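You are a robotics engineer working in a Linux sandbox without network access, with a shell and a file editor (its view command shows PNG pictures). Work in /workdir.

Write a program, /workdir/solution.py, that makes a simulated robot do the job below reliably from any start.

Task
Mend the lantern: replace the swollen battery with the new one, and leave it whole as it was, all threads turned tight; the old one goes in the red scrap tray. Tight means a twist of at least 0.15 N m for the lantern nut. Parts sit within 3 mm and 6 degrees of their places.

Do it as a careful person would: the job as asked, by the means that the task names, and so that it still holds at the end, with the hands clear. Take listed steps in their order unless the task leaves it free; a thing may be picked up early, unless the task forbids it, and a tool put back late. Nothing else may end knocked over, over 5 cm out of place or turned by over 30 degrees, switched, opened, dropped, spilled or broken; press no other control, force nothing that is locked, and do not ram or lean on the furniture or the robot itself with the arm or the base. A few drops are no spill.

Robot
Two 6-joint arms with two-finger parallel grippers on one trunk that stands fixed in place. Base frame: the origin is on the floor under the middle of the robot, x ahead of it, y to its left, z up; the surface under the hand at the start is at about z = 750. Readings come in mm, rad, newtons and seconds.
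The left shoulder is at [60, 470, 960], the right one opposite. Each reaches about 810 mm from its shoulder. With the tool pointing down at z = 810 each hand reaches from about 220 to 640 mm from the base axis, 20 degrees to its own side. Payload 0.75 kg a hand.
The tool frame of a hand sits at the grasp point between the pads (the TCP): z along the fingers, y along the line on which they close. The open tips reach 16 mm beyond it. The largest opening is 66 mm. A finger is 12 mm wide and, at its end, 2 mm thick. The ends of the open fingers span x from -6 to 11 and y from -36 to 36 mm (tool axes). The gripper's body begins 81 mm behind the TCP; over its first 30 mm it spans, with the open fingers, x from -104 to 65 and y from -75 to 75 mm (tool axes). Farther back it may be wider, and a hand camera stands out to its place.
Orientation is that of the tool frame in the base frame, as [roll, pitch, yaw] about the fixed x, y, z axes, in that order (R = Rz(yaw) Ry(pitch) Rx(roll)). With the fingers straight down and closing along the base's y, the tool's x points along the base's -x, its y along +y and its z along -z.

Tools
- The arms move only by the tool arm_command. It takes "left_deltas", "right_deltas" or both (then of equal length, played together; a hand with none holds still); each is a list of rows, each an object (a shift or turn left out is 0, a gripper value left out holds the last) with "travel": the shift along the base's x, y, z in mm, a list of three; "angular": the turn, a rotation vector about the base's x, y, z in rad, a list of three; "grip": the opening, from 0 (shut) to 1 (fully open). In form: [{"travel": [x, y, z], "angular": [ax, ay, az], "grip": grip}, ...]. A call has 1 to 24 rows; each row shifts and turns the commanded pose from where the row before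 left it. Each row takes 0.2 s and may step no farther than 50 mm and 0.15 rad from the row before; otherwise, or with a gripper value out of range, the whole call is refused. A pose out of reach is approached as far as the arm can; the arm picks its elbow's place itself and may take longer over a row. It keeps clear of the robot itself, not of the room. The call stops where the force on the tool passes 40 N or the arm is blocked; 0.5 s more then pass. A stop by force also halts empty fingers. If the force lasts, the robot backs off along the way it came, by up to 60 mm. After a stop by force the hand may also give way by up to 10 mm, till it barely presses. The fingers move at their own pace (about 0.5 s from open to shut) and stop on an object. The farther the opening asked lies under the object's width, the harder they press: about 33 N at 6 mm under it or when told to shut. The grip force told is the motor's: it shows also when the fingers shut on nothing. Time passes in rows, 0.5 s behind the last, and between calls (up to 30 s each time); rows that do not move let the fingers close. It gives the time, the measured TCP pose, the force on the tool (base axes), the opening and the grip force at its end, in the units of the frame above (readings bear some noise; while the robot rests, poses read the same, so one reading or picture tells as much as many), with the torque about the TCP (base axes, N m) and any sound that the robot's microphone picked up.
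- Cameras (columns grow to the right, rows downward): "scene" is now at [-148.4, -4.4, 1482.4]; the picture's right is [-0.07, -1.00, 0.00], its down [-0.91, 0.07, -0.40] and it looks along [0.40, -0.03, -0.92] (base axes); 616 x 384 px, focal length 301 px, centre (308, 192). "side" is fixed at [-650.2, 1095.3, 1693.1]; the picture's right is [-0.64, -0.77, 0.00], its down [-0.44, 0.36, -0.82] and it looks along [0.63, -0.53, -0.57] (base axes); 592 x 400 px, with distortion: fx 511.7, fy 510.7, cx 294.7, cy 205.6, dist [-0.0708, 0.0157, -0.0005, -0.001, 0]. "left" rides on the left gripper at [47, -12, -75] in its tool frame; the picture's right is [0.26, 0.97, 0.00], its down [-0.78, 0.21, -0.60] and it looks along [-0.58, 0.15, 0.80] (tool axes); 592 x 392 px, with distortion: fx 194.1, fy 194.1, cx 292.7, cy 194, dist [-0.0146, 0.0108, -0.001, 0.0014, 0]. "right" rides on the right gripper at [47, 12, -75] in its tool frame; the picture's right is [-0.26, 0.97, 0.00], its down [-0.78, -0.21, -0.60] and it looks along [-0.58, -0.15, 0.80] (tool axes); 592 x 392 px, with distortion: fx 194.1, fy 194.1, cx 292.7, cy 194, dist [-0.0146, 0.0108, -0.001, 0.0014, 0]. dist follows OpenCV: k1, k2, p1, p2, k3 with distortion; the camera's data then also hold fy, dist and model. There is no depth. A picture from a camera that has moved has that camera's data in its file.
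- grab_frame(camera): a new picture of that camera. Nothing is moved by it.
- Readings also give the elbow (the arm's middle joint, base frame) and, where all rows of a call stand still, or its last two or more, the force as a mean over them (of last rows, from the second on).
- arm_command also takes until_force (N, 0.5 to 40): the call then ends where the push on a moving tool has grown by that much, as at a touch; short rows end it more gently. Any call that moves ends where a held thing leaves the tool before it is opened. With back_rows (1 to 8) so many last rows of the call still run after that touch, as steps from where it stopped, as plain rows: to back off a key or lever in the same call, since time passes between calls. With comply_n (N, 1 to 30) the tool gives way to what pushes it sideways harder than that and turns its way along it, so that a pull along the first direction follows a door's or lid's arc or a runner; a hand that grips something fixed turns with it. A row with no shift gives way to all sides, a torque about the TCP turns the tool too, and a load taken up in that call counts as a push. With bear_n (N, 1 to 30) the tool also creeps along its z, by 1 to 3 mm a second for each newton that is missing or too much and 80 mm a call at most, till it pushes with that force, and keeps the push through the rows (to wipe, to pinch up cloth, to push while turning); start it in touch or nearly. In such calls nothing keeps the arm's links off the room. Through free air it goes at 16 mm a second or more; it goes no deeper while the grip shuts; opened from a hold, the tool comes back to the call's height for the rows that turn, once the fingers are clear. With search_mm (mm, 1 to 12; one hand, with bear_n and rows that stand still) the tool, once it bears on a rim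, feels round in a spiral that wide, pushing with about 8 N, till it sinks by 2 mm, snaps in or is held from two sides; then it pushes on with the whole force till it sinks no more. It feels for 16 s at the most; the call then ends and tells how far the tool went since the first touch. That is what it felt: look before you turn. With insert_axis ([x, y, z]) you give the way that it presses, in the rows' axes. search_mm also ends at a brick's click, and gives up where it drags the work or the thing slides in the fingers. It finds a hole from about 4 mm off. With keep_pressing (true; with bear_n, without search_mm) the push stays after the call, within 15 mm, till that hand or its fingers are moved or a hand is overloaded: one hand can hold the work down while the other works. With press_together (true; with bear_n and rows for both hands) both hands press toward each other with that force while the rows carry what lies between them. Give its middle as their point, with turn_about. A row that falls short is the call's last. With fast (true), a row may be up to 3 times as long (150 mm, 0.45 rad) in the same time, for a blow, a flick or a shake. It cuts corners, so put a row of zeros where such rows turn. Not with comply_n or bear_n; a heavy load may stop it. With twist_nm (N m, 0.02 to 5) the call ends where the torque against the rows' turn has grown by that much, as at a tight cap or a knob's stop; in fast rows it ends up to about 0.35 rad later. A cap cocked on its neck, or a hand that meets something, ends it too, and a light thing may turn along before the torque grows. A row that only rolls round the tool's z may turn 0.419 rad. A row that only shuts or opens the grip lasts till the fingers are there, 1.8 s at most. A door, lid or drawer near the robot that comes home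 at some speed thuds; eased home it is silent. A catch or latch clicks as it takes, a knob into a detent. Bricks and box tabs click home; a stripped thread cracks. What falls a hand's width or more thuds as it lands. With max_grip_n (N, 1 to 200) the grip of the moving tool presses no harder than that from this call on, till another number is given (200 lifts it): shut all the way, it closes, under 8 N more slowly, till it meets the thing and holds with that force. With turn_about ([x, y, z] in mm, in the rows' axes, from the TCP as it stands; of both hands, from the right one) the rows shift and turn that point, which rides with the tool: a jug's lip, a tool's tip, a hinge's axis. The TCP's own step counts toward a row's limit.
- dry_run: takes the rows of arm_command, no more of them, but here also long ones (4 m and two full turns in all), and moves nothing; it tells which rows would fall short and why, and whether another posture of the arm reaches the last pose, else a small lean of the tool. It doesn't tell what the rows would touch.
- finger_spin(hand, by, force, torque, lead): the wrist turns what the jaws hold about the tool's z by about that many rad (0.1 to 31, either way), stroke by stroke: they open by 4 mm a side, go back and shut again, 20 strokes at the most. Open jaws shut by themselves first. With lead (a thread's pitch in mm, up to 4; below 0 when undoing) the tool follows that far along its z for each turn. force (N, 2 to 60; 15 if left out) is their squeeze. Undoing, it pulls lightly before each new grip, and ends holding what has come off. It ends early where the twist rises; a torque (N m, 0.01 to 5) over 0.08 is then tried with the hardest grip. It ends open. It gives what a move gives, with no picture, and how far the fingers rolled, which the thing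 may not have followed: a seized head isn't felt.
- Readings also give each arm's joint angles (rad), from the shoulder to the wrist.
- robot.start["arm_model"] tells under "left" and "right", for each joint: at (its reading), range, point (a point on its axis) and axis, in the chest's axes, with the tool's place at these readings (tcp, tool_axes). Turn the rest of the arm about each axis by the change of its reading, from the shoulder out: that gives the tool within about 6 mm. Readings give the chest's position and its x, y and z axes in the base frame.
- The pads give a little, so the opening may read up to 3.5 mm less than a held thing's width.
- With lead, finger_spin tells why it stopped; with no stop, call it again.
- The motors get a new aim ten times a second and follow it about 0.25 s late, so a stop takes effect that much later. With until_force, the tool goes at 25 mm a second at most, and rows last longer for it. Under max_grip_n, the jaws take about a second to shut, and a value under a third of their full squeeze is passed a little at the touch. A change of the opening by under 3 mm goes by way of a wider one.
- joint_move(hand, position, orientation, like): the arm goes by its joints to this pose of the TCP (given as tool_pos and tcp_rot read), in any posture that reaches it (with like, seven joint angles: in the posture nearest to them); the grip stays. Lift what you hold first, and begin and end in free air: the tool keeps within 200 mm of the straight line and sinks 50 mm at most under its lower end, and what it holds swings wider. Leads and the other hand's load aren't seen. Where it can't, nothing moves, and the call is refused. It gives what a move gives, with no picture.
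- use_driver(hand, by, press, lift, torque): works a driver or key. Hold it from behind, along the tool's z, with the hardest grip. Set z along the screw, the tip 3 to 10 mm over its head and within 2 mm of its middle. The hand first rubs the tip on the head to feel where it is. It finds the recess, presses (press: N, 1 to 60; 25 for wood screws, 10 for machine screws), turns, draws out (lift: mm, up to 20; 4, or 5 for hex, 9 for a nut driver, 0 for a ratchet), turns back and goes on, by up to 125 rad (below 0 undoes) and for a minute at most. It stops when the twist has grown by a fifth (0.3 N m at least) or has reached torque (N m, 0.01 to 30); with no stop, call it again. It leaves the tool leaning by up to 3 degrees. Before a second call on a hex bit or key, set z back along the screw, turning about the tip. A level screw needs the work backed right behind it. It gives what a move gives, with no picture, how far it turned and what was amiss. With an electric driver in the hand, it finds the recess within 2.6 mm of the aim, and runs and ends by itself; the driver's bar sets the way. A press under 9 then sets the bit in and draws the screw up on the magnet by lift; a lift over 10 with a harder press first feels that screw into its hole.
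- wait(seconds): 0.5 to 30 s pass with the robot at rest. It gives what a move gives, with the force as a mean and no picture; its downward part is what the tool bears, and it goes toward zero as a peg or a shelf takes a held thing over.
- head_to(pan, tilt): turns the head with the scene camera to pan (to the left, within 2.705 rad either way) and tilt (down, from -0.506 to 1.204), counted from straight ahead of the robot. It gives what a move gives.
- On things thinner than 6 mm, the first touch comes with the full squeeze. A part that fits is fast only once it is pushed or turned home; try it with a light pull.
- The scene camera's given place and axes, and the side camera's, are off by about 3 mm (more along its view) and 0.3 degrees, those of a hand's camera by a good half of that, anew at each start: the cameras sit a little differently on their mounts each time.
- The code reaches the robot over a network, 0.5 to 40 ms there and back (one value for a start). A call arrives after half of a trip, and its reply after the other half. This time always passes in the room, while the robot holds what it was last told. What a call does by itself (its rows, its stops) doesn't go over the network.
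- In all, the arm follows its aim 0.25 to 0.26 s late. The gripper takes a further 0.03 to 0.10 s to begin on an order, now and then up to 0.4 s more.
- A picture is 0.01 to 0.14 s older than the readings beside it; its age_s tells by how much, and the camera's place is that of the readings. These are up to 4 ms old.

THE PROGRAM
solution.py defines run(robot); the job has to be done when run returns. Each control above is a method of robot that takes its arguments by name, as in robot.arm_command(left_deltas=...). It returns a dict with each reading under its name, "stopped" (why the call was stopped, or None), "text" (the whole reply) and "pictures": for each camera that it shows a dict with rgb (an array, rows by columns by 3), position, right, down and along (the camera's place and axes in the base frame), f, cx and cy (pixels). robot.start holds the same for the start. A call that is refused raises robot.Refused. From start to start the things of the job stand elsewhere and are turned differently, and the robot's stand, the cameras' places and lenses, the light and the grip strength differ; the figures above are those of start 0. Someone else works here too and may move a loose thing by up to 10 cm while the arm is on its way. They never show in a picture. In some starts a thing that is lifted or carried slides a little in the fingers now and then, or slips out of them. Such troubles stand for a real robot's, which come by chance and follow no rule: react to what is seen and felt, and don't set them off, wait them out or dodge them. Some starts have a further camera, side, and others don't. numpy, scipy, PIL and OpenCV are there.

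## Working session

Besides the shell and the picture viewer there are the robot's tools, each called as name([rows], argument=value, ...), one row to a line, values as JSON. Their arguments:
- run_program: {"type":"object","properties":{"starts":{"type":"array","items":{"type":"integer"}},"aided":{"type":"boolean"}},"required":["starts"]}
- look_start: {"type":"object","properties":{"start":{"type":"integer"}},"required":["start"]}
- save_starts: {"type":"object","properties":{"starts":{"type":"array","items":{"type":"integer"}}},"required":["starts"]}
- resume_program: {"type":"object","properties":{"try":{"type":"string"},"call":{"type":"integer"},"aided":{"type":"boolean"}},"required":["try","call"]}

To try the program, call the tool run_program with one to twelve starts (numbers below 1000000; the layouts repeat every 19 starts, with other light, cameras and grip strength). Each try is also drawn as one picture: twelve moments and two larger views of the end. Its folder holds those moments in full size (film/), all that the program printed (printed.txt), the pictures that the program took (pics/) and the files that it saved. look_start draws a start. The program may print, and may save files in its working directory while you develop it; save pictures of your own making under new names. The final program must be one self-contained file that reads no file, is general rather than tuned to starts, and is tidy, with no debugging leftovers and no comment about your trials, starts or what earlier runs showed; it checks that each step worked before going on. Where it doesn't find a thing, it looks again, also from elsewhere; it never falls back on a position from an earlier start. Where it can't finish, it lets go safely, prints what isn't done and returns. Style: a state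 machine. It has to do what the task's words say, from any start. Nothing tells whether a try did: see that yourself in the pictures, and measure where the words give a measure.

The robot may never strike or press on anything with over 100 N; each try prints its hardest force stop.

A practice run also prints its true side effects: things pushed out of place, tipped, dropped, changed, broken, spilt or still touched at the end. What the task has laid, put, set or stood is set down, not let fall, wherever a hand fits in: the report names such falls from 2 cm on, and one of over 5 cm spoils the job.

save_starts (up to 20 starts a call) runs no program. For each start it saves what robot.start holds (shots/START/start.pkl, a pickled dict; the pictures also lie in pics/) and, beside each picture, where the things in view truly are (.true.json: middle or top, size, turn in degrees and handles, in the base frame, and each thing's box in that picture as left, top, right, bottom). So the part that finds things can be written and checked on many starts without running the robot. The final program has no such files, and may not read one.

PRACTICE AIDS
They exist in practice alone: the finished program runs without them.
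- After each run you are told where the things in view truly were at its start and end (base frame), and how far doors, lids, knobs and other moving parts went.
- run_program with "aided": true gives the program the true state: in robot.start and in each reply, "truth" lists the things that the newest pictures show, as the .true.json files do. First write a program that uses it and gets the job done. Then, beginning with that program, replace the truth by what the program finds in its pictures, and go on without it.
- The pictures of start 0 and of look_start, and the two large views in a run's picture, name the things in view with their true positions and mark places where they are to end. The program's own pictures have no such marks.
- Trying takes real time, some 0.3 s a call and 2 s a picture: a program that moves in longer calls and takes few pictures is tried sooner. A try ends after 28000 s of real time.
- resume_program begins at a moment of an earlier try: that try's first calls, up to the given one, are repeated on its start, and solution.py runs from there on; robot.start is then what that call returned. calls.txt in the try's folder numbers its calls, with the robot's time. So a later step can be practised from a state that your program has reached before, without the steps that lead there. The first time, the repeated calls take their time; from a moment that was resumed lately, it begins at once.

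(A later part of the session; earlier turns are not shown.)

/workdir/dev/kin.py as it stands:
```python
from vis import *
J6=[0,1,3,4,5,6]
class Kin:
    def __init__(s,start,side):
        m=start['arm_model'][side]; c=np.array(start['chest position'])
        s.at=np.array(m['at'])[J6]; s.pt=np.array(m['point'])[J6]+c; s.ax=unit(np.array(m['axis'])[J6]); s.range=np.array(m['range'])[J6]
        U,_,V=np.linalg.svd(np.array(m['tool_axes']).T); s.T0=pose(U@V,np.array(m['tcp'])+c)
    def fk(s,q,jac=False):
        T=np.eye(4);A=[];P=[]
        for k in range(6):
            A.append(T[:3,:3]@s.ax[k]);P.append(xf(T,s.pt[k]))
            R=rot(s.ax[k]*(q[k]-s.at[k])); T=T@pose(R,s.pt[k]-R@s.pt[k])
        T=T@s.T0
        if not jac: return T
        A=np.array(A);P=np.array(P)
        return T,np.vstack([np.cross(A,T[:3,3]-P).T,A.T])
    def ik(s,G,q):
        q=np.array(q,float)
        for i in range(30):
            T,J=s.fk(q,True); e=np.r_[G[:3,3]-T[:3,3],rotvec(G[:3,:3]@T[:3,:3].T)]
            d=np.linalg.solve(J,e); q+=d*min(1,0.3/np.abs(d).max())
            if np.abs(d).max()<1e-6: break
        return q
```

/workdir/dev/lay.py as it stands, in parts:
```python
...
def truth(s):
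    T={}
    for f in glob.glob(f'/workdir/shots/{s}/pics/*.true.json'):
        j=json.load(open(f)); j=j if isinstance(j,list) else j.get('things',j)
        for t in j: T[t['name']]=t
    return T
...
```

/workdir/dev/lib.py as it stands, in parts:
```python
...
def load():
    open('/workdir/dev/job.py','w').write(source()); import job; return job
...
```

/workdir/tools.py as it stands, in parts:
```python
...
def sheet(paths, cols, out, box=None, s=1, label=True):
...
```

```bash
cd /workdir; cat src/e_arm.py dev/lib.py dev/t_sweep.py dev/lay.py tools.py
```

```text
# -------------------------------------------------------------------------------------------- arms

JOINTS = [0, 1, 3, 4, 5, 6]    # the moving joints among the seven that are read
FULL_GAP = 66.0
WRIST = 199.7    # from the wrist's middle to the TCP
DRIFT = np.array([0.003, 0.003, 0.003, 1.0, 1.0, 1.0])    # what the model of an arm's errors misses


class Setback(Exception):
    """A step did not work out. The job goes on from a fresh look."""


class Linkage:
    """An arm's joints, with their estimated errors: the tool's true pose for any readings."""

    MIDDLE = np.array([0, 0.4, 0.9, 0, 0, 0])

    def __init__(self, world, start, side):
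        model, chest = start['arm_model'][side], np.array(start['chest position'])
        self.zero, self.points, self.axes = (np.array(model[key], float)[JOINTS] for key in ('at', 'point', 'axis'))
        self.points, self.axes = self.points + chest, unit(self.axes)
        self.home = pose(model['tcp'] + chest, nearest_rotation(np.transpose(model['tool_axes'])))
        self.shoulder, self.angles, self.world = self.points[1], self.zero, world
        self.offsets = world.allot(np.full(6, 0.025))
        self.bending = world.allot(np.full(4, 0.01))
        self.stand = world.allot(np.full(3, 3.0))
        self.drift = world.allot(DRIFT)

    def chain(self, angles):
        """The tool's pose at these exact angles, and each joint's twist."""
        T, axes, points = np.eye(4), [], []
        for axis, point, angle in zip(self.axes, self.points, angles - self.zero):
            axes.append(T[:3, :3] @ axis)
            points.append(apply(T, point))
            R = turn(axis * angle)
            T = T @ pose(point - R @ point, R)
        return T @ self.home, np.hstack([axes, np.cross(points, axes)]).T

    def unchain(self, goal, angles):
        """The exact angles near these that give the pose."""
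        for _ in range(25):
            T, twists = self.chain(angles)
            J = np.vstack([twists[:3] * 300, twists[3:] - cross_matrix(T[:3, 3]) @ twists[:3]])
            miss = np.r_[turn_of(goal @ inverse(T)) * 300, goal[:3, 3] - T[:3, 3]]
            if np.abs(miss).max() < 0.02:
                break
            step = np.linalg.solve(J.T @ J + np.eye(6), J.T @ miss)
            angles = angles + step * min(1, 0.2 / np.abs(step).max())
        return angles

    def errors(self):
        state, bend = self.world.state, np.zeros((6, 6))
        bend[1:3, 1:3] = state[self.bending].reshape(2, 2)
        return state[self.offsets] - bend @ self.MIDDLE, np.eye(6) + bend, state[self.drift] + np.r_[0, 0, 0, state[self.stand]]

    def pose(self):
        offsets, gain, drift = self.errors()
        return nudged(self.chain(gain @ self.angles + offsets)[0], drift)

    def solve(self, goal, near):
        """The readings at which the tool is truly at the goal."""
        offsets, gain, drift = self.errors()
        return np.linalg.solve(gain, self.unchain(nudged(goal, -drift), gain @ near + offsets) - offsets)

    def jacobian(self):
        offsets, gain, _ = self.errors()
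        T, twists = self.chain(gain @ self.angles + offsets)
        J = np.zeros((6, len(self.world.state)))
        J[:, self.offsets] = twists
        J[:, self.bending] = np.kron(twists[:, 1:3], (self.angles - self.MIDDLE)[1:3])
        J[3:, self.stand] = np.eye(3)
        J[:, self.drift] = twist_matrix(np.eye(3), T[:3, 3])
        return J

    def wander(self, distance):
        """Lets the drift fade and grow unknown as the tool moves on."""
        world, kept = self.world, np.exp(-0.02 - distance / 400)
        world.state[self.drift] *= kept
        world.covariance[self.drift, :] *= kept
        world.covariance[:, self.drift] *= kept
        world.covariance[self.drift, self.drift] += (1 - kept ** 2) * DRIFT ** 2


class Arm:
    """Moves one tool to true poses, leading each joint by what its friction makes it lag."""

    def __init__(self, robot, world, side):
        self.robot, self.side, self.load, self.parked = robot, side, None, False
        self.tool = Linkage(world, robot.start, side)
        self.learned = np.zeros((2, 6))
        self.take(robot.start)
        self.command = self.reading
        self.mount = inverse(self.reading) @ Picture(robot.start['pictures'][side]).given
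        self.camera = Frame(world, self.mount, [0.003] * 3 + [2.0] * 3, self.tool)
        self.last_view = self.reading

    def take(self, reply):
        side = self.side
        self.reading = pose(reply[side + '_tool_pos'], Rotation.from_euler('xyz', reply[side + '_tcp_rot']).as_matrix())
        self.tool.angles = self.tool.unchain(self.reading, np.array(reply[side + '_joint angles'])[JOINTS])
        self.gap, self.stopped, self.reply = reply[side + '_finger_gap'], reply.get('stopped'), reply

    def picture(self, data=None):
        picture = Picture(data or self.robot.grab_frame(camera=self.side)['pictures'][self.side])
        self.reading = picture.given @ inverse(self.mount)
        self.tool.angles = self.tool.unchain(self.reading, self.tool.angles)
        step = inverse(self.last_view) @ self.reading
        self.tool.wander(np.linalg.norm(step[:3, 3]) + 30 * np.linalg.norm(turn_of(step)))
        self.last_view = self.reading
        return picture

    def pose(self):
        return self.tool.pose()

    def wrist(self, T):
        """From the shoulder to the wrist, with the tool at T."""
        return T[:3, 3] - WRIST * T[:3, 2] - self.tool.shoulder

    def heading(self, T):
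        """The bearing of the arm and the roll of its wrist, with the tool at T."""
        x, y, _ = self.wrist(T)
        return np.arctan2(y, x), wrap(yaw_of(T[:3, :3] @ DOWN) - np.arctan2(y, x))

    def path(self, start, goal, step):
        """Poses along the straight way, easing in and out, with the wrist rolling within its range."""
        yaws = [sum(self.heading(T)) for T in (start, goal)]
        tilts = [turn_of(T[:3, :3] @ DOWN @ turn(-Z * yaw)) for T, yaw in zip((start, goal), yaws)]
        a, b = (np.r_[T[:3, 3], tilt, yaw] for T, tilt, yaw in zip((start, goal), tilts, yaws))
        count = int(max(np.linalg.norm((b - a)[:3]) / step, np.linalg.norm((b - a)[3:]) / 0.12)) + 1
        shares = np.cumsum([0.5] + [1] * (count - 1) + [0.5]) / count if count > 1 else [1]
        return [pose(v[:3], turn(v[3:6]) @ turn(Z * v[6]) @ DOWN) for v in (a + (b - a) * s for s in shares)]

    def lag(self, way):
        """By how much each joint's aim has to lead it, moving this way (-1, 0 or 1)."""
        sag = 8.3e-5 * np.linalg.norm(self.wrist(self.reading)[:2])
        ahead, back = self.learned + [[0.003, 0.002, 0.002, 0.004, 0.007, 0.005],
                                      [-0.003, -0.004 - sag, -0.018, -0.004, -0.007, -0.005]]
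        return (ahead + back) / 2 + way * (ahead - back) / 2

    def send(self, rows, **options):
        """Plays rows. After a stop the robot takes the measured pose for the commanded one."""
        for first in range(0, len(rows), 24):
            self.take(self.robot.arm_command(**{self.side + '_deltas': rows[first:first + 24]}, **options))
            if self.stopped:
                self.command = self.reading
                break
        self.parked = False

    def rows_to(self, aim):
        """The rows that take the command to these joint angles."""
        goal = self.tool.chain(aim)[0]
        travel, angular = goal[:3, 3] - self.command[:3, 3], turn_of(goal @ inverse(self.command))
        count = int(max(np.linalg.norm(travel) / 48, np.linalg.norm(angular) / 0.148)) + 1
        self.command = goal
        return [dict(travel=(travel / count).tolist(), angular=(angular / count).tolist()) for _ in range(count)]

    def line(self, goal, step=30.0, gap=None, free=True):
        """Moves straight to a true pose. `free` says that nothing will be touched on the way."""
        angles, rows, lead = self.tool.angles, [], np.zeros(6)
        for T in self.path(self.pose(), goal, step):
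            following = self.tool.solve(T, angles)
            way = np.sign(following - angles) * (np.abs(following - angles) > 0.0008)
            angles, lead = np.where(way, following, angles), self.lag(way)
            rows += self.rows_to(angles + lead)
        if gap is not None:
            rows[0]['grip'] = min(gap / FULL_GAP, 1.0)
        self.send(rows + [dict(travel=[0, 0, 0])])
        if self.stopped:
            raise Setback(f'the {self.side} arm was stopped: {self.stopped}')
        if free:
            short = np.clip(0.25 * (angles - self.tool.angles), -0.003, 0.003) * [0, 1, 1, 0, 0, 0]
            self.learned = np.clip(self.learned + short * [way > 0, way < 0], -0.015, 0.015)

    def settle(self, goal, level=1.0, height=2.0):
        """Corrects in free air until the tool is this near to the goal, or as near as it gets."""
        for _ in range(6):
            here = self.pose()
            if (apart(here, goal) < level and abs(here[2, 3] - goal[2, 3]) < height
                    and np.linalg.norm(turn_of(goal @ inverse(here))) < 0.012 * level):
                break
            self.line(goal)

    def bear(self, force=0.0):
        """Rows that make the tool press straight down with about this force, or rest."""
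        lever = np.linalg.norm(self.wrist(self.reading)[:2])
        push = np.array([0, lever / 265e3, 290 / 227e3, 0, 0, 0]) * force
        return self.rows_to(self.tool.angles + self.lag(np.array([0, force > 0, 0, 0, 0, 0])) + push)

    def roll(self, yaw, rate=0.41):
        """Rows that turn only the wrist's last joint, by this angle about the upward vertical."""
        count = int(abs(yaw) / rate) + 1
        vector = -self.command[:3, 2] * yaw
        self.command = pose(self.command[:3, 3], turn(vector) @ self.command[:3, :3])
        return [dict(angular=(vector / count).tolist()) for _ in range(count)]

    def grip(self, gap):
        return [dict(grip=min(gap / FULL_GAP, 1.0))]

    def unfold(self, position):
        """Goes by the joints to a pose given outright, so that the command is exactly known."""
        self.take(self.robot.joint_move(hand=self.side, position=[float(v) for v in position],
                                        orientation=[np.pi, 0.0, np.pi]))
        self.command = self.reading if self.stopped else pose(position, DOWN)
import glob,os,sys,pickle,json
sys.path.insert(0,'/workdir'); sys.path.insert(0,'/workdir/dev')
def source(): return ''.join(open(f).read() for f in sorted(glob.glob('/workdir/src/?_*.py')))
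def load():
    open('/workdir/dev/job.py','w').write(source()); import job; return job
def overlay(J,w,p,cam,rgb,s=2,text=''):
    import cv2,numpy as np
    im=cv2.resize(np.ascontiguousarray(np.asarray(rgb)[...,:3]),None,fx=s,fy=s,interpolation=cv2.INTER_CUBIC)
    for t,f in w.outline(p,cam,[t for t in w.things if t.known]):
        rows,Jm,off,found,reach,st=w.measure(p,cam,t,f,0)
        uv,_=p.trace(J.moved(J.inverse(cam.pose())@t.pose(),f.edges))
        for q,o,fo,k in zip(uv,off,found,st):
            c=(255,255,0) if fo and abs(o)<.6+f.blur and k else (255,140,0) if fo and abs(o)<.6+f.blur else (255,0,255)
            cv2.circle(im,tuple(int(v) for v in np.round((q+.5)*s-.5)),1,c,-1)
    cv2.putText(im,text,(4,18),0,.55,(255,255,255),3); cv2.putText(im,text,(4,18),0,.55,(0,0,0),1)
    return im
from lib import *
J=load(); from job import *
import time
np.set_printoptions(linewidth=200,suppress=True,precision=2)
start,log=pickle.load(open('/workdir/runs/003_start0/log.pkl','rb'))
class Rb: pass
rb=Rb(); rb.start=start
w=World(); L=Arm(rb,w,'left')
class Given:
    def __init__(s,w): s.w=w
    def pose(s): return s.T
    def jacobian(s): return np.zeros((6,len(s.w.state)))
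G=Given(w); sc=Frame(w,np.eye(4),[.005]*3+[3,3,4],G)
p=Picture(start['pictures']['scene']); G.T=p.given
for t,z in((w.deck,50),(w.globe,74),(w.nut,142)): t.put(pose((0,0,z)),SEATED,w.base); t.known=False
def show(t): T=t.pose(); return np.r_[T[:3,3],np.degrees(yaw_of(T))]
for t in (w.board,w.tray,w.base,w.new):
    t0=time.time()
    if t is w.base:
        for k in t.family()[1:]: k.known=True
    print(t.name,w.locate(p,sc,t),show(t),time.time()-t0)
errs=[];ims=[];sp=p;sT=G.T
for i,l in enumerate(log):
    if l[1]!='left': continue
    t0=time.time(); L.take(l[2]); p=L.picture(l[3]['pictures']['left']); a=inverse(w.board.pose())@L.pose()
    sh=w.fit(p,L.camera,lambda:[(L.tool,Feature(finger_edges(L.gap),'light',-1))]) if i==0 else None
    for h in finger_hulls(L.gap): p.cover(apply(inverse(L.camera.local()),h))
    r=[w.locate(p,L.camera,t) for t in (w.board,w.base,w.new,w.tray)]
    b=inverse(w.board.pose())@L.pose(); d=b[:3,3]-a[:3,3]; errs.append(np.r_[d,turn_of(b@inverse(a))*1000])
    if i in(16,33,18,29,21): ims.append(overlay(J,w,p,L.camera,l[3]['pictures']['left']['rgb'],2,str(i)))
    print(i,L.reading[:3,3],r,errs[-1],show(w.base),sh,round(time.time()-t0,2))
print(np.sqrt(np.mean(np.square(errs[3:]),0)),w.state[L.tool.offsets]*1000,w.state[L.tool.bending]*1000,w.state[L.tool.stand],w.state[L.camera.slots],show(w.board))

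ims.append(overlay(J,w,sp,sc,start['pictures']['scene']['rgb'],4)[300:1084,500:1684])
from tools import sheet; sheet(ims,2,'/workdir/v/a.png',s=.8)
print([show(type('a',(),dict(pose=lambda g=g:g))) for g in w.guesses(sp,sc,w.base)], w.fit(sp,sc,lambda:w.outline(sp,sc,w.base.family())))
import pickle,numpy as np,json,glob
def truth(s):
    T={}
    for f in glob.glob(f'/workdir/shots/{s}/pics/*.true.json'):
        j=json.load(open(f)); j=j if isinstance(j,list) else j.get('things',j)
        for t in j: T[t['name']]=t
    return T
if __name__=='__main__':
  for s in range(19):
    T=truth(s)
    g=lambda n:tuple(int(v) for v in(*T[n]['centre'][:2],T[n]['yaw'])) if n in T else None
    r=lambda n,sy: int(np.hypot(T[n]['centre'][0]-60,T[n]['centre'][1]-sy)) if n in T else -1
    print(s,'B',g('blue repair board'),'L',g('lantern nut'),T['lantern nut']['centre'][2],r('lantern nut',470),r('lantern nut',-470),'N',g('new battery'),r('new battery',470),r('new battery',-470),'T',g('red scrap tray'),r('red scrap tray',-470),'F',g('lantern leaflet'))
import numpy as np, cv2, json, pickle, glob, os
from PIL import Image
def crop(path, box, s, out):
    im=Image.open(path).convert('RGB').crop(box); im=im.resize((im.width*s,im.height*s),Image.LANCZOS); im.save(out)
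def sheet(paths, cols, out, box=None, s=1, label=True):
    ims=[]
    for p in paths:
        im=Image.open(p).convert('RGB') if isinstance(p,str) else Image.fromarray(p)
        if box: im=im.crop(box)
        if s!=1: im=im.resize((int(im.width*s),int(im.height*s)),Image.LANCZOS)
        a=np.array(im)
        if label and isinstance(p,str): cv2.putText(a,'/'.join(p.split('/')[-3:]).replace('/pics',''),(3,12),0,0.42,(255,255,0),1)
        ims.append(a)
    w=max(i.shape[1] for i in ims);h=max(i.shape[0] for i in ims)
    rows=(len(ims)+cols-1)//cols
    S=np.zeros((rows*h,cols*w,3),np.uint8)
    for k,i in enumerate(ims): S[k//cols*h:k//cols*h+i.shape[0],k%cols*w:k%cols*w+i.shape[1]]=i
    Image.fromarray(S).save(out)
```

View /workdir/start0/pics/000_scene.png

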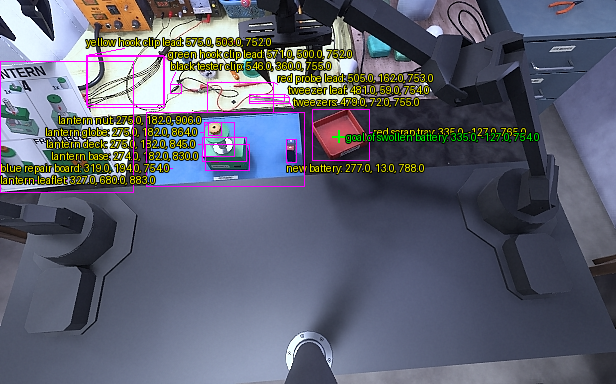

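View /workdir/v/a.png

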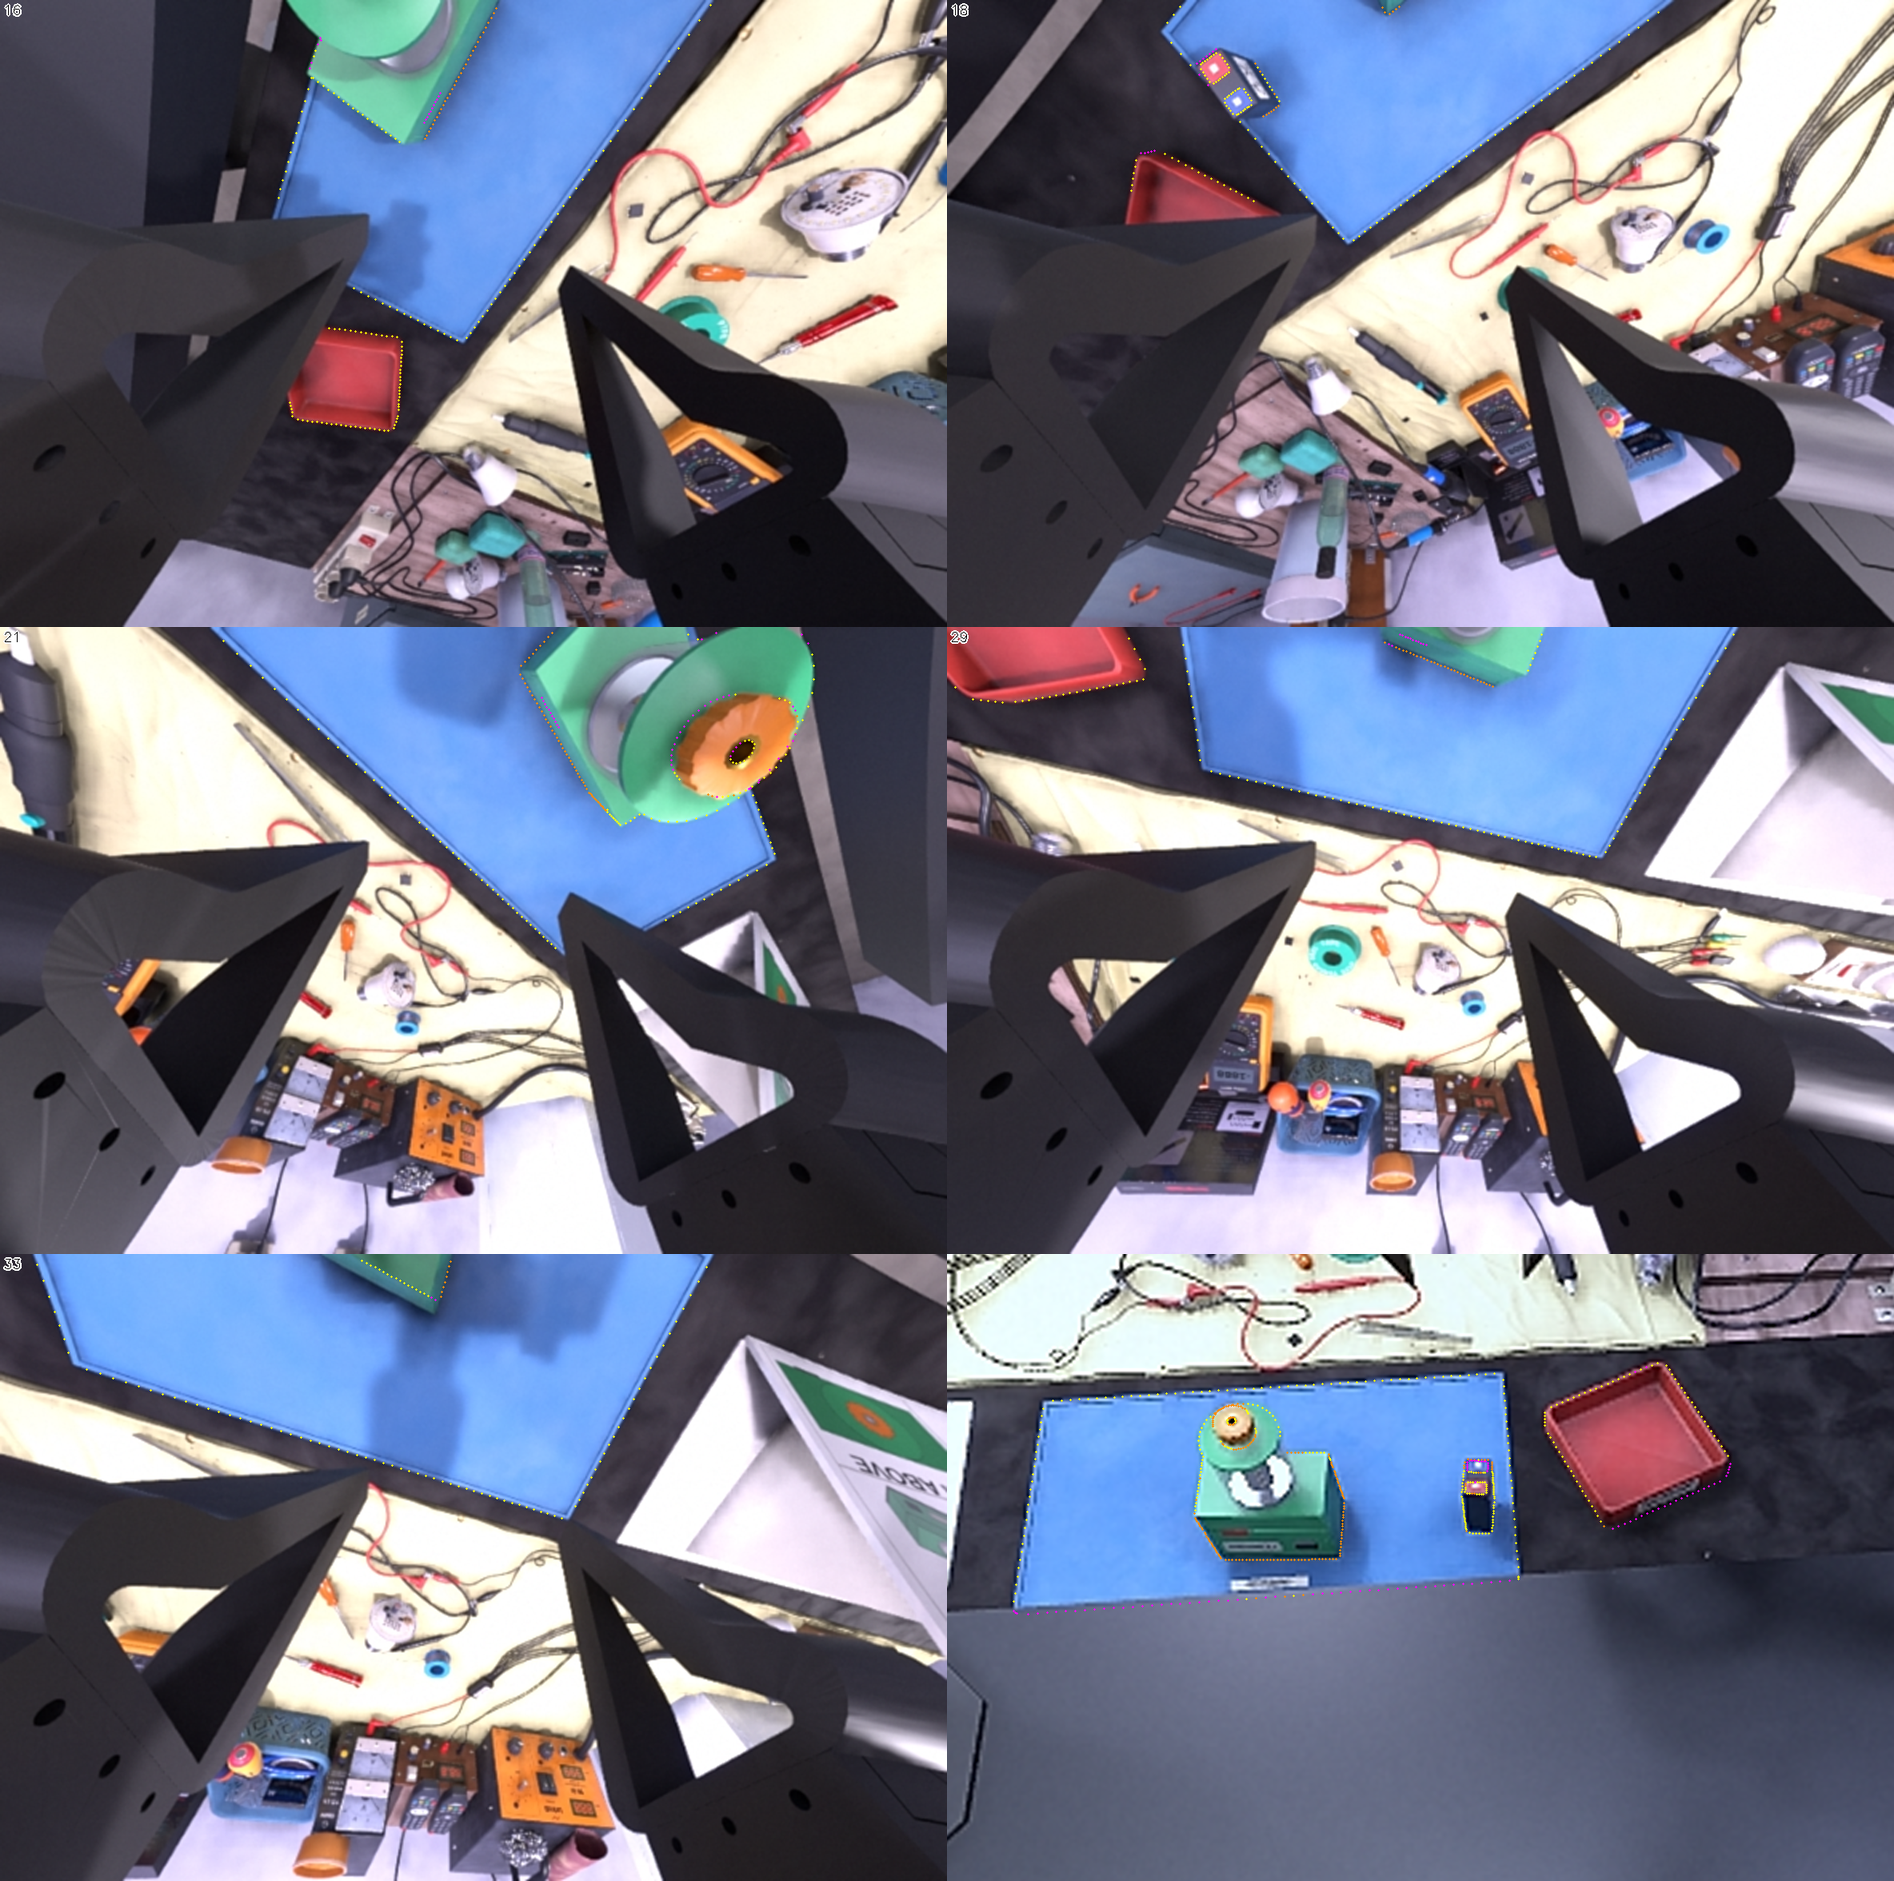

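```bash
cd /workdir; python dev/lay.py; cat dev/ex.py | head -100; ls runs; cat shots/0/pics/*scene.true.json | head -c 2500
```

```text
0 B (319, 194, -90) L (275, 182, -94) 906.0 359 686 N (277, 13, -97) 505 529 T (335, -127, -68) 439 F (327, 680, -88)
1 B (326, 54, -87) L (310, 66, -45) 906.0 475 591 N (395, 107, 89) 493 667 T None -1 F (319, 501, -92)
2 B (328, 162, -87) L (353, 117, -62) 906.0 458 656 N (365, 225, -45) 391 758 T (377, -139, -97) 458 F None
3 B (452, 48, -90) L (496, 166, -85) 906.0 531 771 N (511, 54, -35) 613 691 T (464, -284, -66) 444 F None
4 B (360, 34, -88) L (331, 60, -65) 906.0 491 595 N (335, -122, 84) 652 443 T (370, -286, -109) 360 F None
5 B None L (303, 188, -40) 906.0 372 701 N (385, 80, 72) 507 638 T None -1 F None
6 B (380, 50, -90) L (336, 30, -81) 906.0 519 571 N (458, 102, -54) 542 696 T (442, -274, -91) 429 F None
7 B (419, 145, -91) L (367, 134, -82) 906.0 455 677 N (497, 258, 24) 485 849 T (475, -197, -82) 496 F (414, 630, -93)
8 B (329, 154, -87) L (367, 276, -72) 906.0 363 806 N (402, -22, 50) 599 563 T (292, -165, -102) 383 F None
9 B (425, 4, -90) L (403, 46, -56) 906.0 545 619 N (368, -116, 0) 662 469 T (443, -321, -74) 410 F (428, 474, -88)
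10 B (334, 59, -89) L (331, 28, -55) 906.0 518 566 N (338, -113, -135) 645 452 T (284, -285, -80) 290 F None
11 B (366, 139, -86) L (407, 87, -83) 906.0 516 656 N (304, 155, -103) 398 670 T (358, -193, -95) 406 F None
12 B (480, 147, -92) L (488, 114, -81) 906.0 556 724 N (524, 262, -149) 508 866 T (522, -200, -84) 535 F None
13 B (323, 117, -90) L (316, 80, -141) 906.0 466 606 N (307, -29, -66) 556 505 T (394, -203, -97) 427 F None
14 B (463, 55, -93) L (458, 59, -99) 906.0 572 662 N (462, -61, 97) 666 573 T (448, -250, -106) 446 F (456, 505, -93)
15 B (366, 152, -90) L (358, 118, -75) 906.0 461 659 N (333, -15, -118) 556 530 T (447, -163, -85) 493 F None
16 B (317, -2, -89) L (313, 57, -117) 906.0 484 584 N (356, -103, -79) 644 471 T (334, -334, -69) 305 F None
17 B (353, 210, -90) L (342, 245, -112) 906.0 360 768 N (367, 24, -15) 541 581 T None -1 F None
18 B (322, 155, -88) L (298, 111, -113) 906.0 430 627 N (318, 221, 108) 358 737 T (403, -157, -86) 464 F (316, 598, -91)
from kin import *
import pickle
np.set_printoptions(linewidth=200,suppress=True,precision=2)
DOWN=np.diag([-1.,1,-1])
BAND=np.array([.0022,.019,.0055,.002,.003,.002])
def down(p,yaw=0,tilt=(0,0)): return pose(rot([tilt[0],tilt[1],0])@rot([0,0,yaw])@DOWN,p)
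class Arm:
    def __init__(s,robot,side,start,log):
        s.robot=robot;s.side=side;s.log=log; s.kin=Kin(start,side); s.C=np.eye(4); s.take(start); s.rebase()
    def take(s,r):
        s.r=r; s.read=tool_pose(r,s.side); s.q=np.array(r[s.side+'_joint angles'])[J6]
        s.gap=r[s.side+'_finger_gap']; s.force=np.array(r[s.side+'_force'])
    def rebase(s): s.cmd=s.read.copy(); s.e=np.zeros(6)
    @property
    def T(s): return s.C@s.read
    def say(s,tag):
        r=s.r;d=s.side; T=s.T
        print(tag,'t',r['time'],'p',T[:3,3],'rot',np.degrees(rotvec(T[:3,:3]@DOWN.T)),'F',r[d+'_force'],'M',r[d+'_wrist_torque'],'gap',s.gap,r[d+'_gripper_force'],r['stopped'] or '',r.get('sound',''))
    def send(s,T,step=25,grip=None,n=None,**kw):
        d=T[:3,3]-s.cmd[:3,3]; a=rotvec(T[:3,:3]@s.cmd[:3,:3].T)
        n=n or min(24,int(max(np.linalg.norm(d)/step,np.linalg.norm(a)/0.14))+1)
        row=dict(travel=[float(v) for v in d/n],angular=[float(v) for v in a/n])
        if grip is not None: row['grip']=grip
        q0=s.kin.ik(s.read,s.q); c0=s.kin.ik(s.cmd,s.q)
        s.take(s.robot.arm_command(**{s.side+'_deltas':[row]*n},**kw)); s.cmd=T
        if s.r['stopped'] or 'bear_n' in kw or 'comply_n' in kw: s.rebase(); return
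        dq=s.kin.ik(s.read,s.q)-q0; dc=s.kin.ik(T,s.q)-c0
        s.e=np.where(np.abs(dq)>np.maximum(BAND*.3,.002),np.sign(dq)*BAND,np.clip(s.e+dc-dq,-BAND,BAND))
    def toward(s,G,**kw):
        q0=s.kin.ik(s.read,s.q); dq=s.kin.ik(inv(s.C)@G,s.q)-q0
        lead=np.where(np.abs(dq)>np.maximum(BAND*.1,.0006),np.sign(dq)*BAND*.85-s.e,0)
        lead=np.where(lead*dq>0,lead,0)
        s.send(s.kin.fk(s.kin.ik(s.cmd,s.q)+dq+lead),**kw)
    def go(s,G,tol=0.7,ztol=1.2,atol=.008,tries=8,**kw):
        for k in range(tries):
            s.toward(G,**kw); d=G[:3,3]-s.T[:3,3]; a=np.linalg.norm(rotvec(G[:3,:3]@s.T[:3,:3].T))
            if s.r['stopped'] or(np.hypot(*d[:2])<tol and abs(d[2])<ztol and a<atol): break
        print('  go',k+1,d,round(a,4),s.r['stopped'] or '')
    def grip(s,gap,**kw):
        s.take(s.robot.arm_command(**{s.side+'_deltas':[dict(grip=gap/66.)]},**kw))
    def pic(s,tag=''):
        g=s.robot.grab_frame(camera=s.side); s.log.append((tag,s.side,s.r,g,s.C.copy())); s.truth={t['name']:t for t in g.get('truth',[])}
        p=Pic(g['pictures'][s.side]); p.T=s.C@p.read; return p
    def tell(s,*names):
        for n in names:
            t=s.truth.get(n)
            if t: print('    ',n,t['centre'],t['yaw'],t['tilt'],t['size'])
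    def look(s,bodies,tag=''):
        p=s.pic(tag); e=fit(p,bodies); s.C=p.T@inv(p.read); print('  look',len(e),(abs(e)<.5).mean().round(2),s.T[:3,3]-s.read[:3,3],np.degrees(rotvec(s.C[:3,:3]))); return p
def board(Tb):
    def f(pic): return [(Tb,box_outline([-210,-105,-6],[210,105,3],xf(inv(Tb),pic.T[:3,3]),8),(-0.7,0,0.7),6)]
    return f
def lantern(Tl,level):
    def f(pic):
        eye=xf(inv(Tl),pic.T[:3,3])
        E=box_outline([-50,-29,0],[50,29,74 if level else 50],eye,3)
        if level>1: E=E[~hit_cyl(E[:,:3],eye,31,74,142)]
        out=[(Tl,E,(0,1,-1),4)]
        if level>1:
            E=circle(29,136); E=E[~hit_cyl(E[:,:3],eye,15,142,158)]; E=E[~hit_box(eye+(E[:,:3]-eye)*6,eye,[-52,-31,0],[52,31,76])]
            out.append((Tl,E,(0,1,-1),4))
        return out
    return f
def fit(pic,bodies,reaches=(20,16,12,8,5,3,2,2)):
    for reach in reaches:
        H=np.diag(1/np.array([.06,.06,.06,15,15,15.])**2); rows=[];res=[]
        for Tm,E,w,fl in sum([b(pic) for b in bodies],[]):
            if not len(E): continue
            X,uv,n,ok=image_edges(pic,Tm,E)
            d,f=find_edges(pic,uv,n,reach,w,fl); ok&=f
            G=np.stack([((pic.pix(X+0.01*np.eye(3)[k])-uv)*n).sum(1)/0.01 for k in range(3)],1)
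            rows.append(np.hstack([np.cross(X,G),G])[ok]);res.append(d[ok])
        J=np.vstack(rows);r=np.concatenate(res);x=np.zeros(6)
        for it in range(10):
            e=r-J@x; c=max(reach*0.3*(0.85**it),0.4); wt=1/(1+(e/c)**2)**2/(c*c)
            x=np.linalg.solve(H+J.T@(J*wt[:,None]),J.T@(wt*r))
        pic.T=pic.T@inv(pose(rot(x[:3]),x[3:]))
    return e
def tpose(t,z=756): return flat(*t['centre'][:2],z,np.radians(t['yaw']))
def extra(r): return [l for l in r['text'].split('\n') if not l.startswith(('left_','right_','chest','head','time','left joints','right joints'))]
def roll(s,a,grip=None,per=.41,**kw):
    z=s.cmd[:3,2]; n=int(np.ceil(abs(a)/per)); row=dict(angular=[float(v) for v in z*a/n])
    if grip is not None: row['grip']=grip
    s.take(s.robot.arm_command(**{s.side+'_deltas':[row]*n},**kw)); s.cmd[:3,:3]=rot(z*a)@s.cmd[:3,:3]
    if s.r['stopped'] or 'bear_n' in kw: s.rebase()
def yaw_of(T): R=T[:3,:3]@DOWN.T; return np.arctan2(R[1,0],R[0,0])
Arm.roll=roll
def spot(Tb,taken,maxr=500):
    g=np.array([[a,b,0] for a in range(-150,171,10) for b in range(-55,56,10)]); P=xf(Tb,g)[:,:2]
    d=np.min([np.linalg.norm(P-t[:2],axis=1)-t[2] for t in taken],0)
    d-=np.maximum(np.linalg.norm(P-[60,470],axis=1)-maxr,0)*2+np.maximum(300-P[:,0],0)
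    return P[d.argmax()]
002_start0
003_start0
004_start1
004_start4
005_start0
006_start0
006_start15
007_start0
007_start4
{"time_s": 0.0, "things": [{"name": "lantern base", "centre": [274.0, 182.0, 830.0], "size": [100.0, 60.0, 149.0], "yaw": -94.0, "tilt": 0, "foot_top_z": [756.0, 905.0], "box": [205, 144, 249, 170]}, {"name": "new battery", "centre": [277.0, 13.0, 788.0], "size": [22.0, 34.0, 64.0], "yaw": -97.0, "tilt": 0, "foot_top_z": [756.0, 820.0], "box": [286, 139, 296, 162]}, {"name": "lantern deck", "centre": [275.0, 182.0, 845.0], "size": [100.0, 58.0, 78.0], "yaw": -94.0, "tilt": 0, "foot_top_z": [806.0, 884.0], "box": [202, 137, 246, 161]}, {"name": "lantern globe", "centre": [275.0, 182.0, 864.0], "size": [58.0, 58.0, 68.0], "yaw": -94.0, "tilt": 0, "foot_top_z": [830.0, 898.0], "box": [204, 122, 234, 156]}, {"name": "lantern nut", "centre": [275.0, 182.0, 906.0], "size": [28.0, 28.0, 16.0], "yaw": -94.0, "tilt": 0, "foot_top_z": [898.0, 914.0], "box": [208, 122, 221, 135]}, {"name": "red scrap tray inside", "top": [335.0, -127.0, 754.0], "size": [110.0, 110.0], "yaw": -68.0}, {"name": "red scrap tray", "centre": [335.0, -127.0, 765.0], "size": [120.0, 120.0, 30.0], "yaw": -68.0, "tilt": 0, "foot_top_z": [750.0, 780.0], "box": [312, 109, 369, 160]}, {"name": "blue repair board", "centre": [319.0, 194.0, 754.0], "size": [420.0, 210.0, 9.0], "yaw": -90.0, "tilt": 0, "foot_top_z": [750.0, 759.0], "box": [146, 112, 304, 186]}, {"name": "lantern leaflet", "centre": [327.0, 680.0, 883.0], "size": [420.0, 193.0, 265.0], "yaw": -88.0, "tilt": 0, "foot_top_z": [750.0, 1015.0], "box": [0, 61, 133, 192]}, {"name": "tweezers", "centre": [479.0, 72.0, 755.0], "size": [125.0, 6.0, 10.0], "yaw": 76.0, "tilt": 0, "foot_top_z": [750.0, 760.0], "box": [249, 97, 289, 103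]}, {"name": "tweezer leaf", "centre": [481.0, 59.0, 754.0], "moves": "turns", "axis": [0.0, 0.0, 1.0], "pivot": [467.0, 11.0, 754.0], "now": -0.0, "shut_open": [0.0, 4.0], "box": [249, 94, 284, 101]}, {"name": "driver chip", "centre": [483.0, 180.0, 751.0], "size": [11.0, 11.0, 3.0], "yaw": -50.0, "tilt": 0, "foot_top_z": [750.0, 753.0]}, {"name": "red probe lead", "centre": [505.0, 162.0, 753.0], "corners": [[542.0, 66.0, 752.0], [545.0, 262.0, 754.0], [455.0, 214.0, 752.0], [517.0, 64.0, 752.0]], "top_z": 759.0, "box": [207, 82, 273, 112]}, {"name": "black tester clip", "centre": [546.0, 360.0, 755.0], "size": [43.0, 13.0, 9.0], "yaw": -56.0, "tilt": 0, "foot_top_z": [750.0, 759.0], "box": [170, 84, 181, 93]}, {"name": "green hook clip lead", "centre": [571.0, 500.0, 752.0], "corners": [[686.0, 413.0, 755.0], [
```

```bash
cd /workdir; cat > dev/t_col.py <<'E'
from lib import *
from tools import sheet
import numpy as np, cv2
from lay import truth
ims=[]
for s in range(19):
    st=pickle.load(open(f'/workdir/shots/{s}/start.pkl','rb'))
    T=truth(s); rgb=np.asarray(st['pictures']['scene']['rgb'])[...,:3]
    j=json.load(open(glob.glob(f'/workdir/shots/{s}/pics/*scene.true.json')[0]))['things']
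    b=[t['box'] for t in j if t['name']=='lantern base']
    cx,cy=((b[0][0]+b[0][2])//2,(b[0][1]+b[0][3])//2) if b else (300,150)
    x0=max(0,min(cx-90,616-220)); y0=max(0,cy-65)
    im=cv2.resize(rgb[y0:y0+110,x0:x0+220],None,fx=2,fy=2,interpolation=cv2.INTER_CUBIC).copy()
    cv2.putText(im,f"{s} {st['head pan, tilt']} {list(st['pictures'])[-1]}",(3,14),0,.45,(255,255,0),1)
    ims.append(im)
sheet(ims,4,'/workdir/v/a.png')
E
python dev/t_col.py
```

```text
(no output)
```

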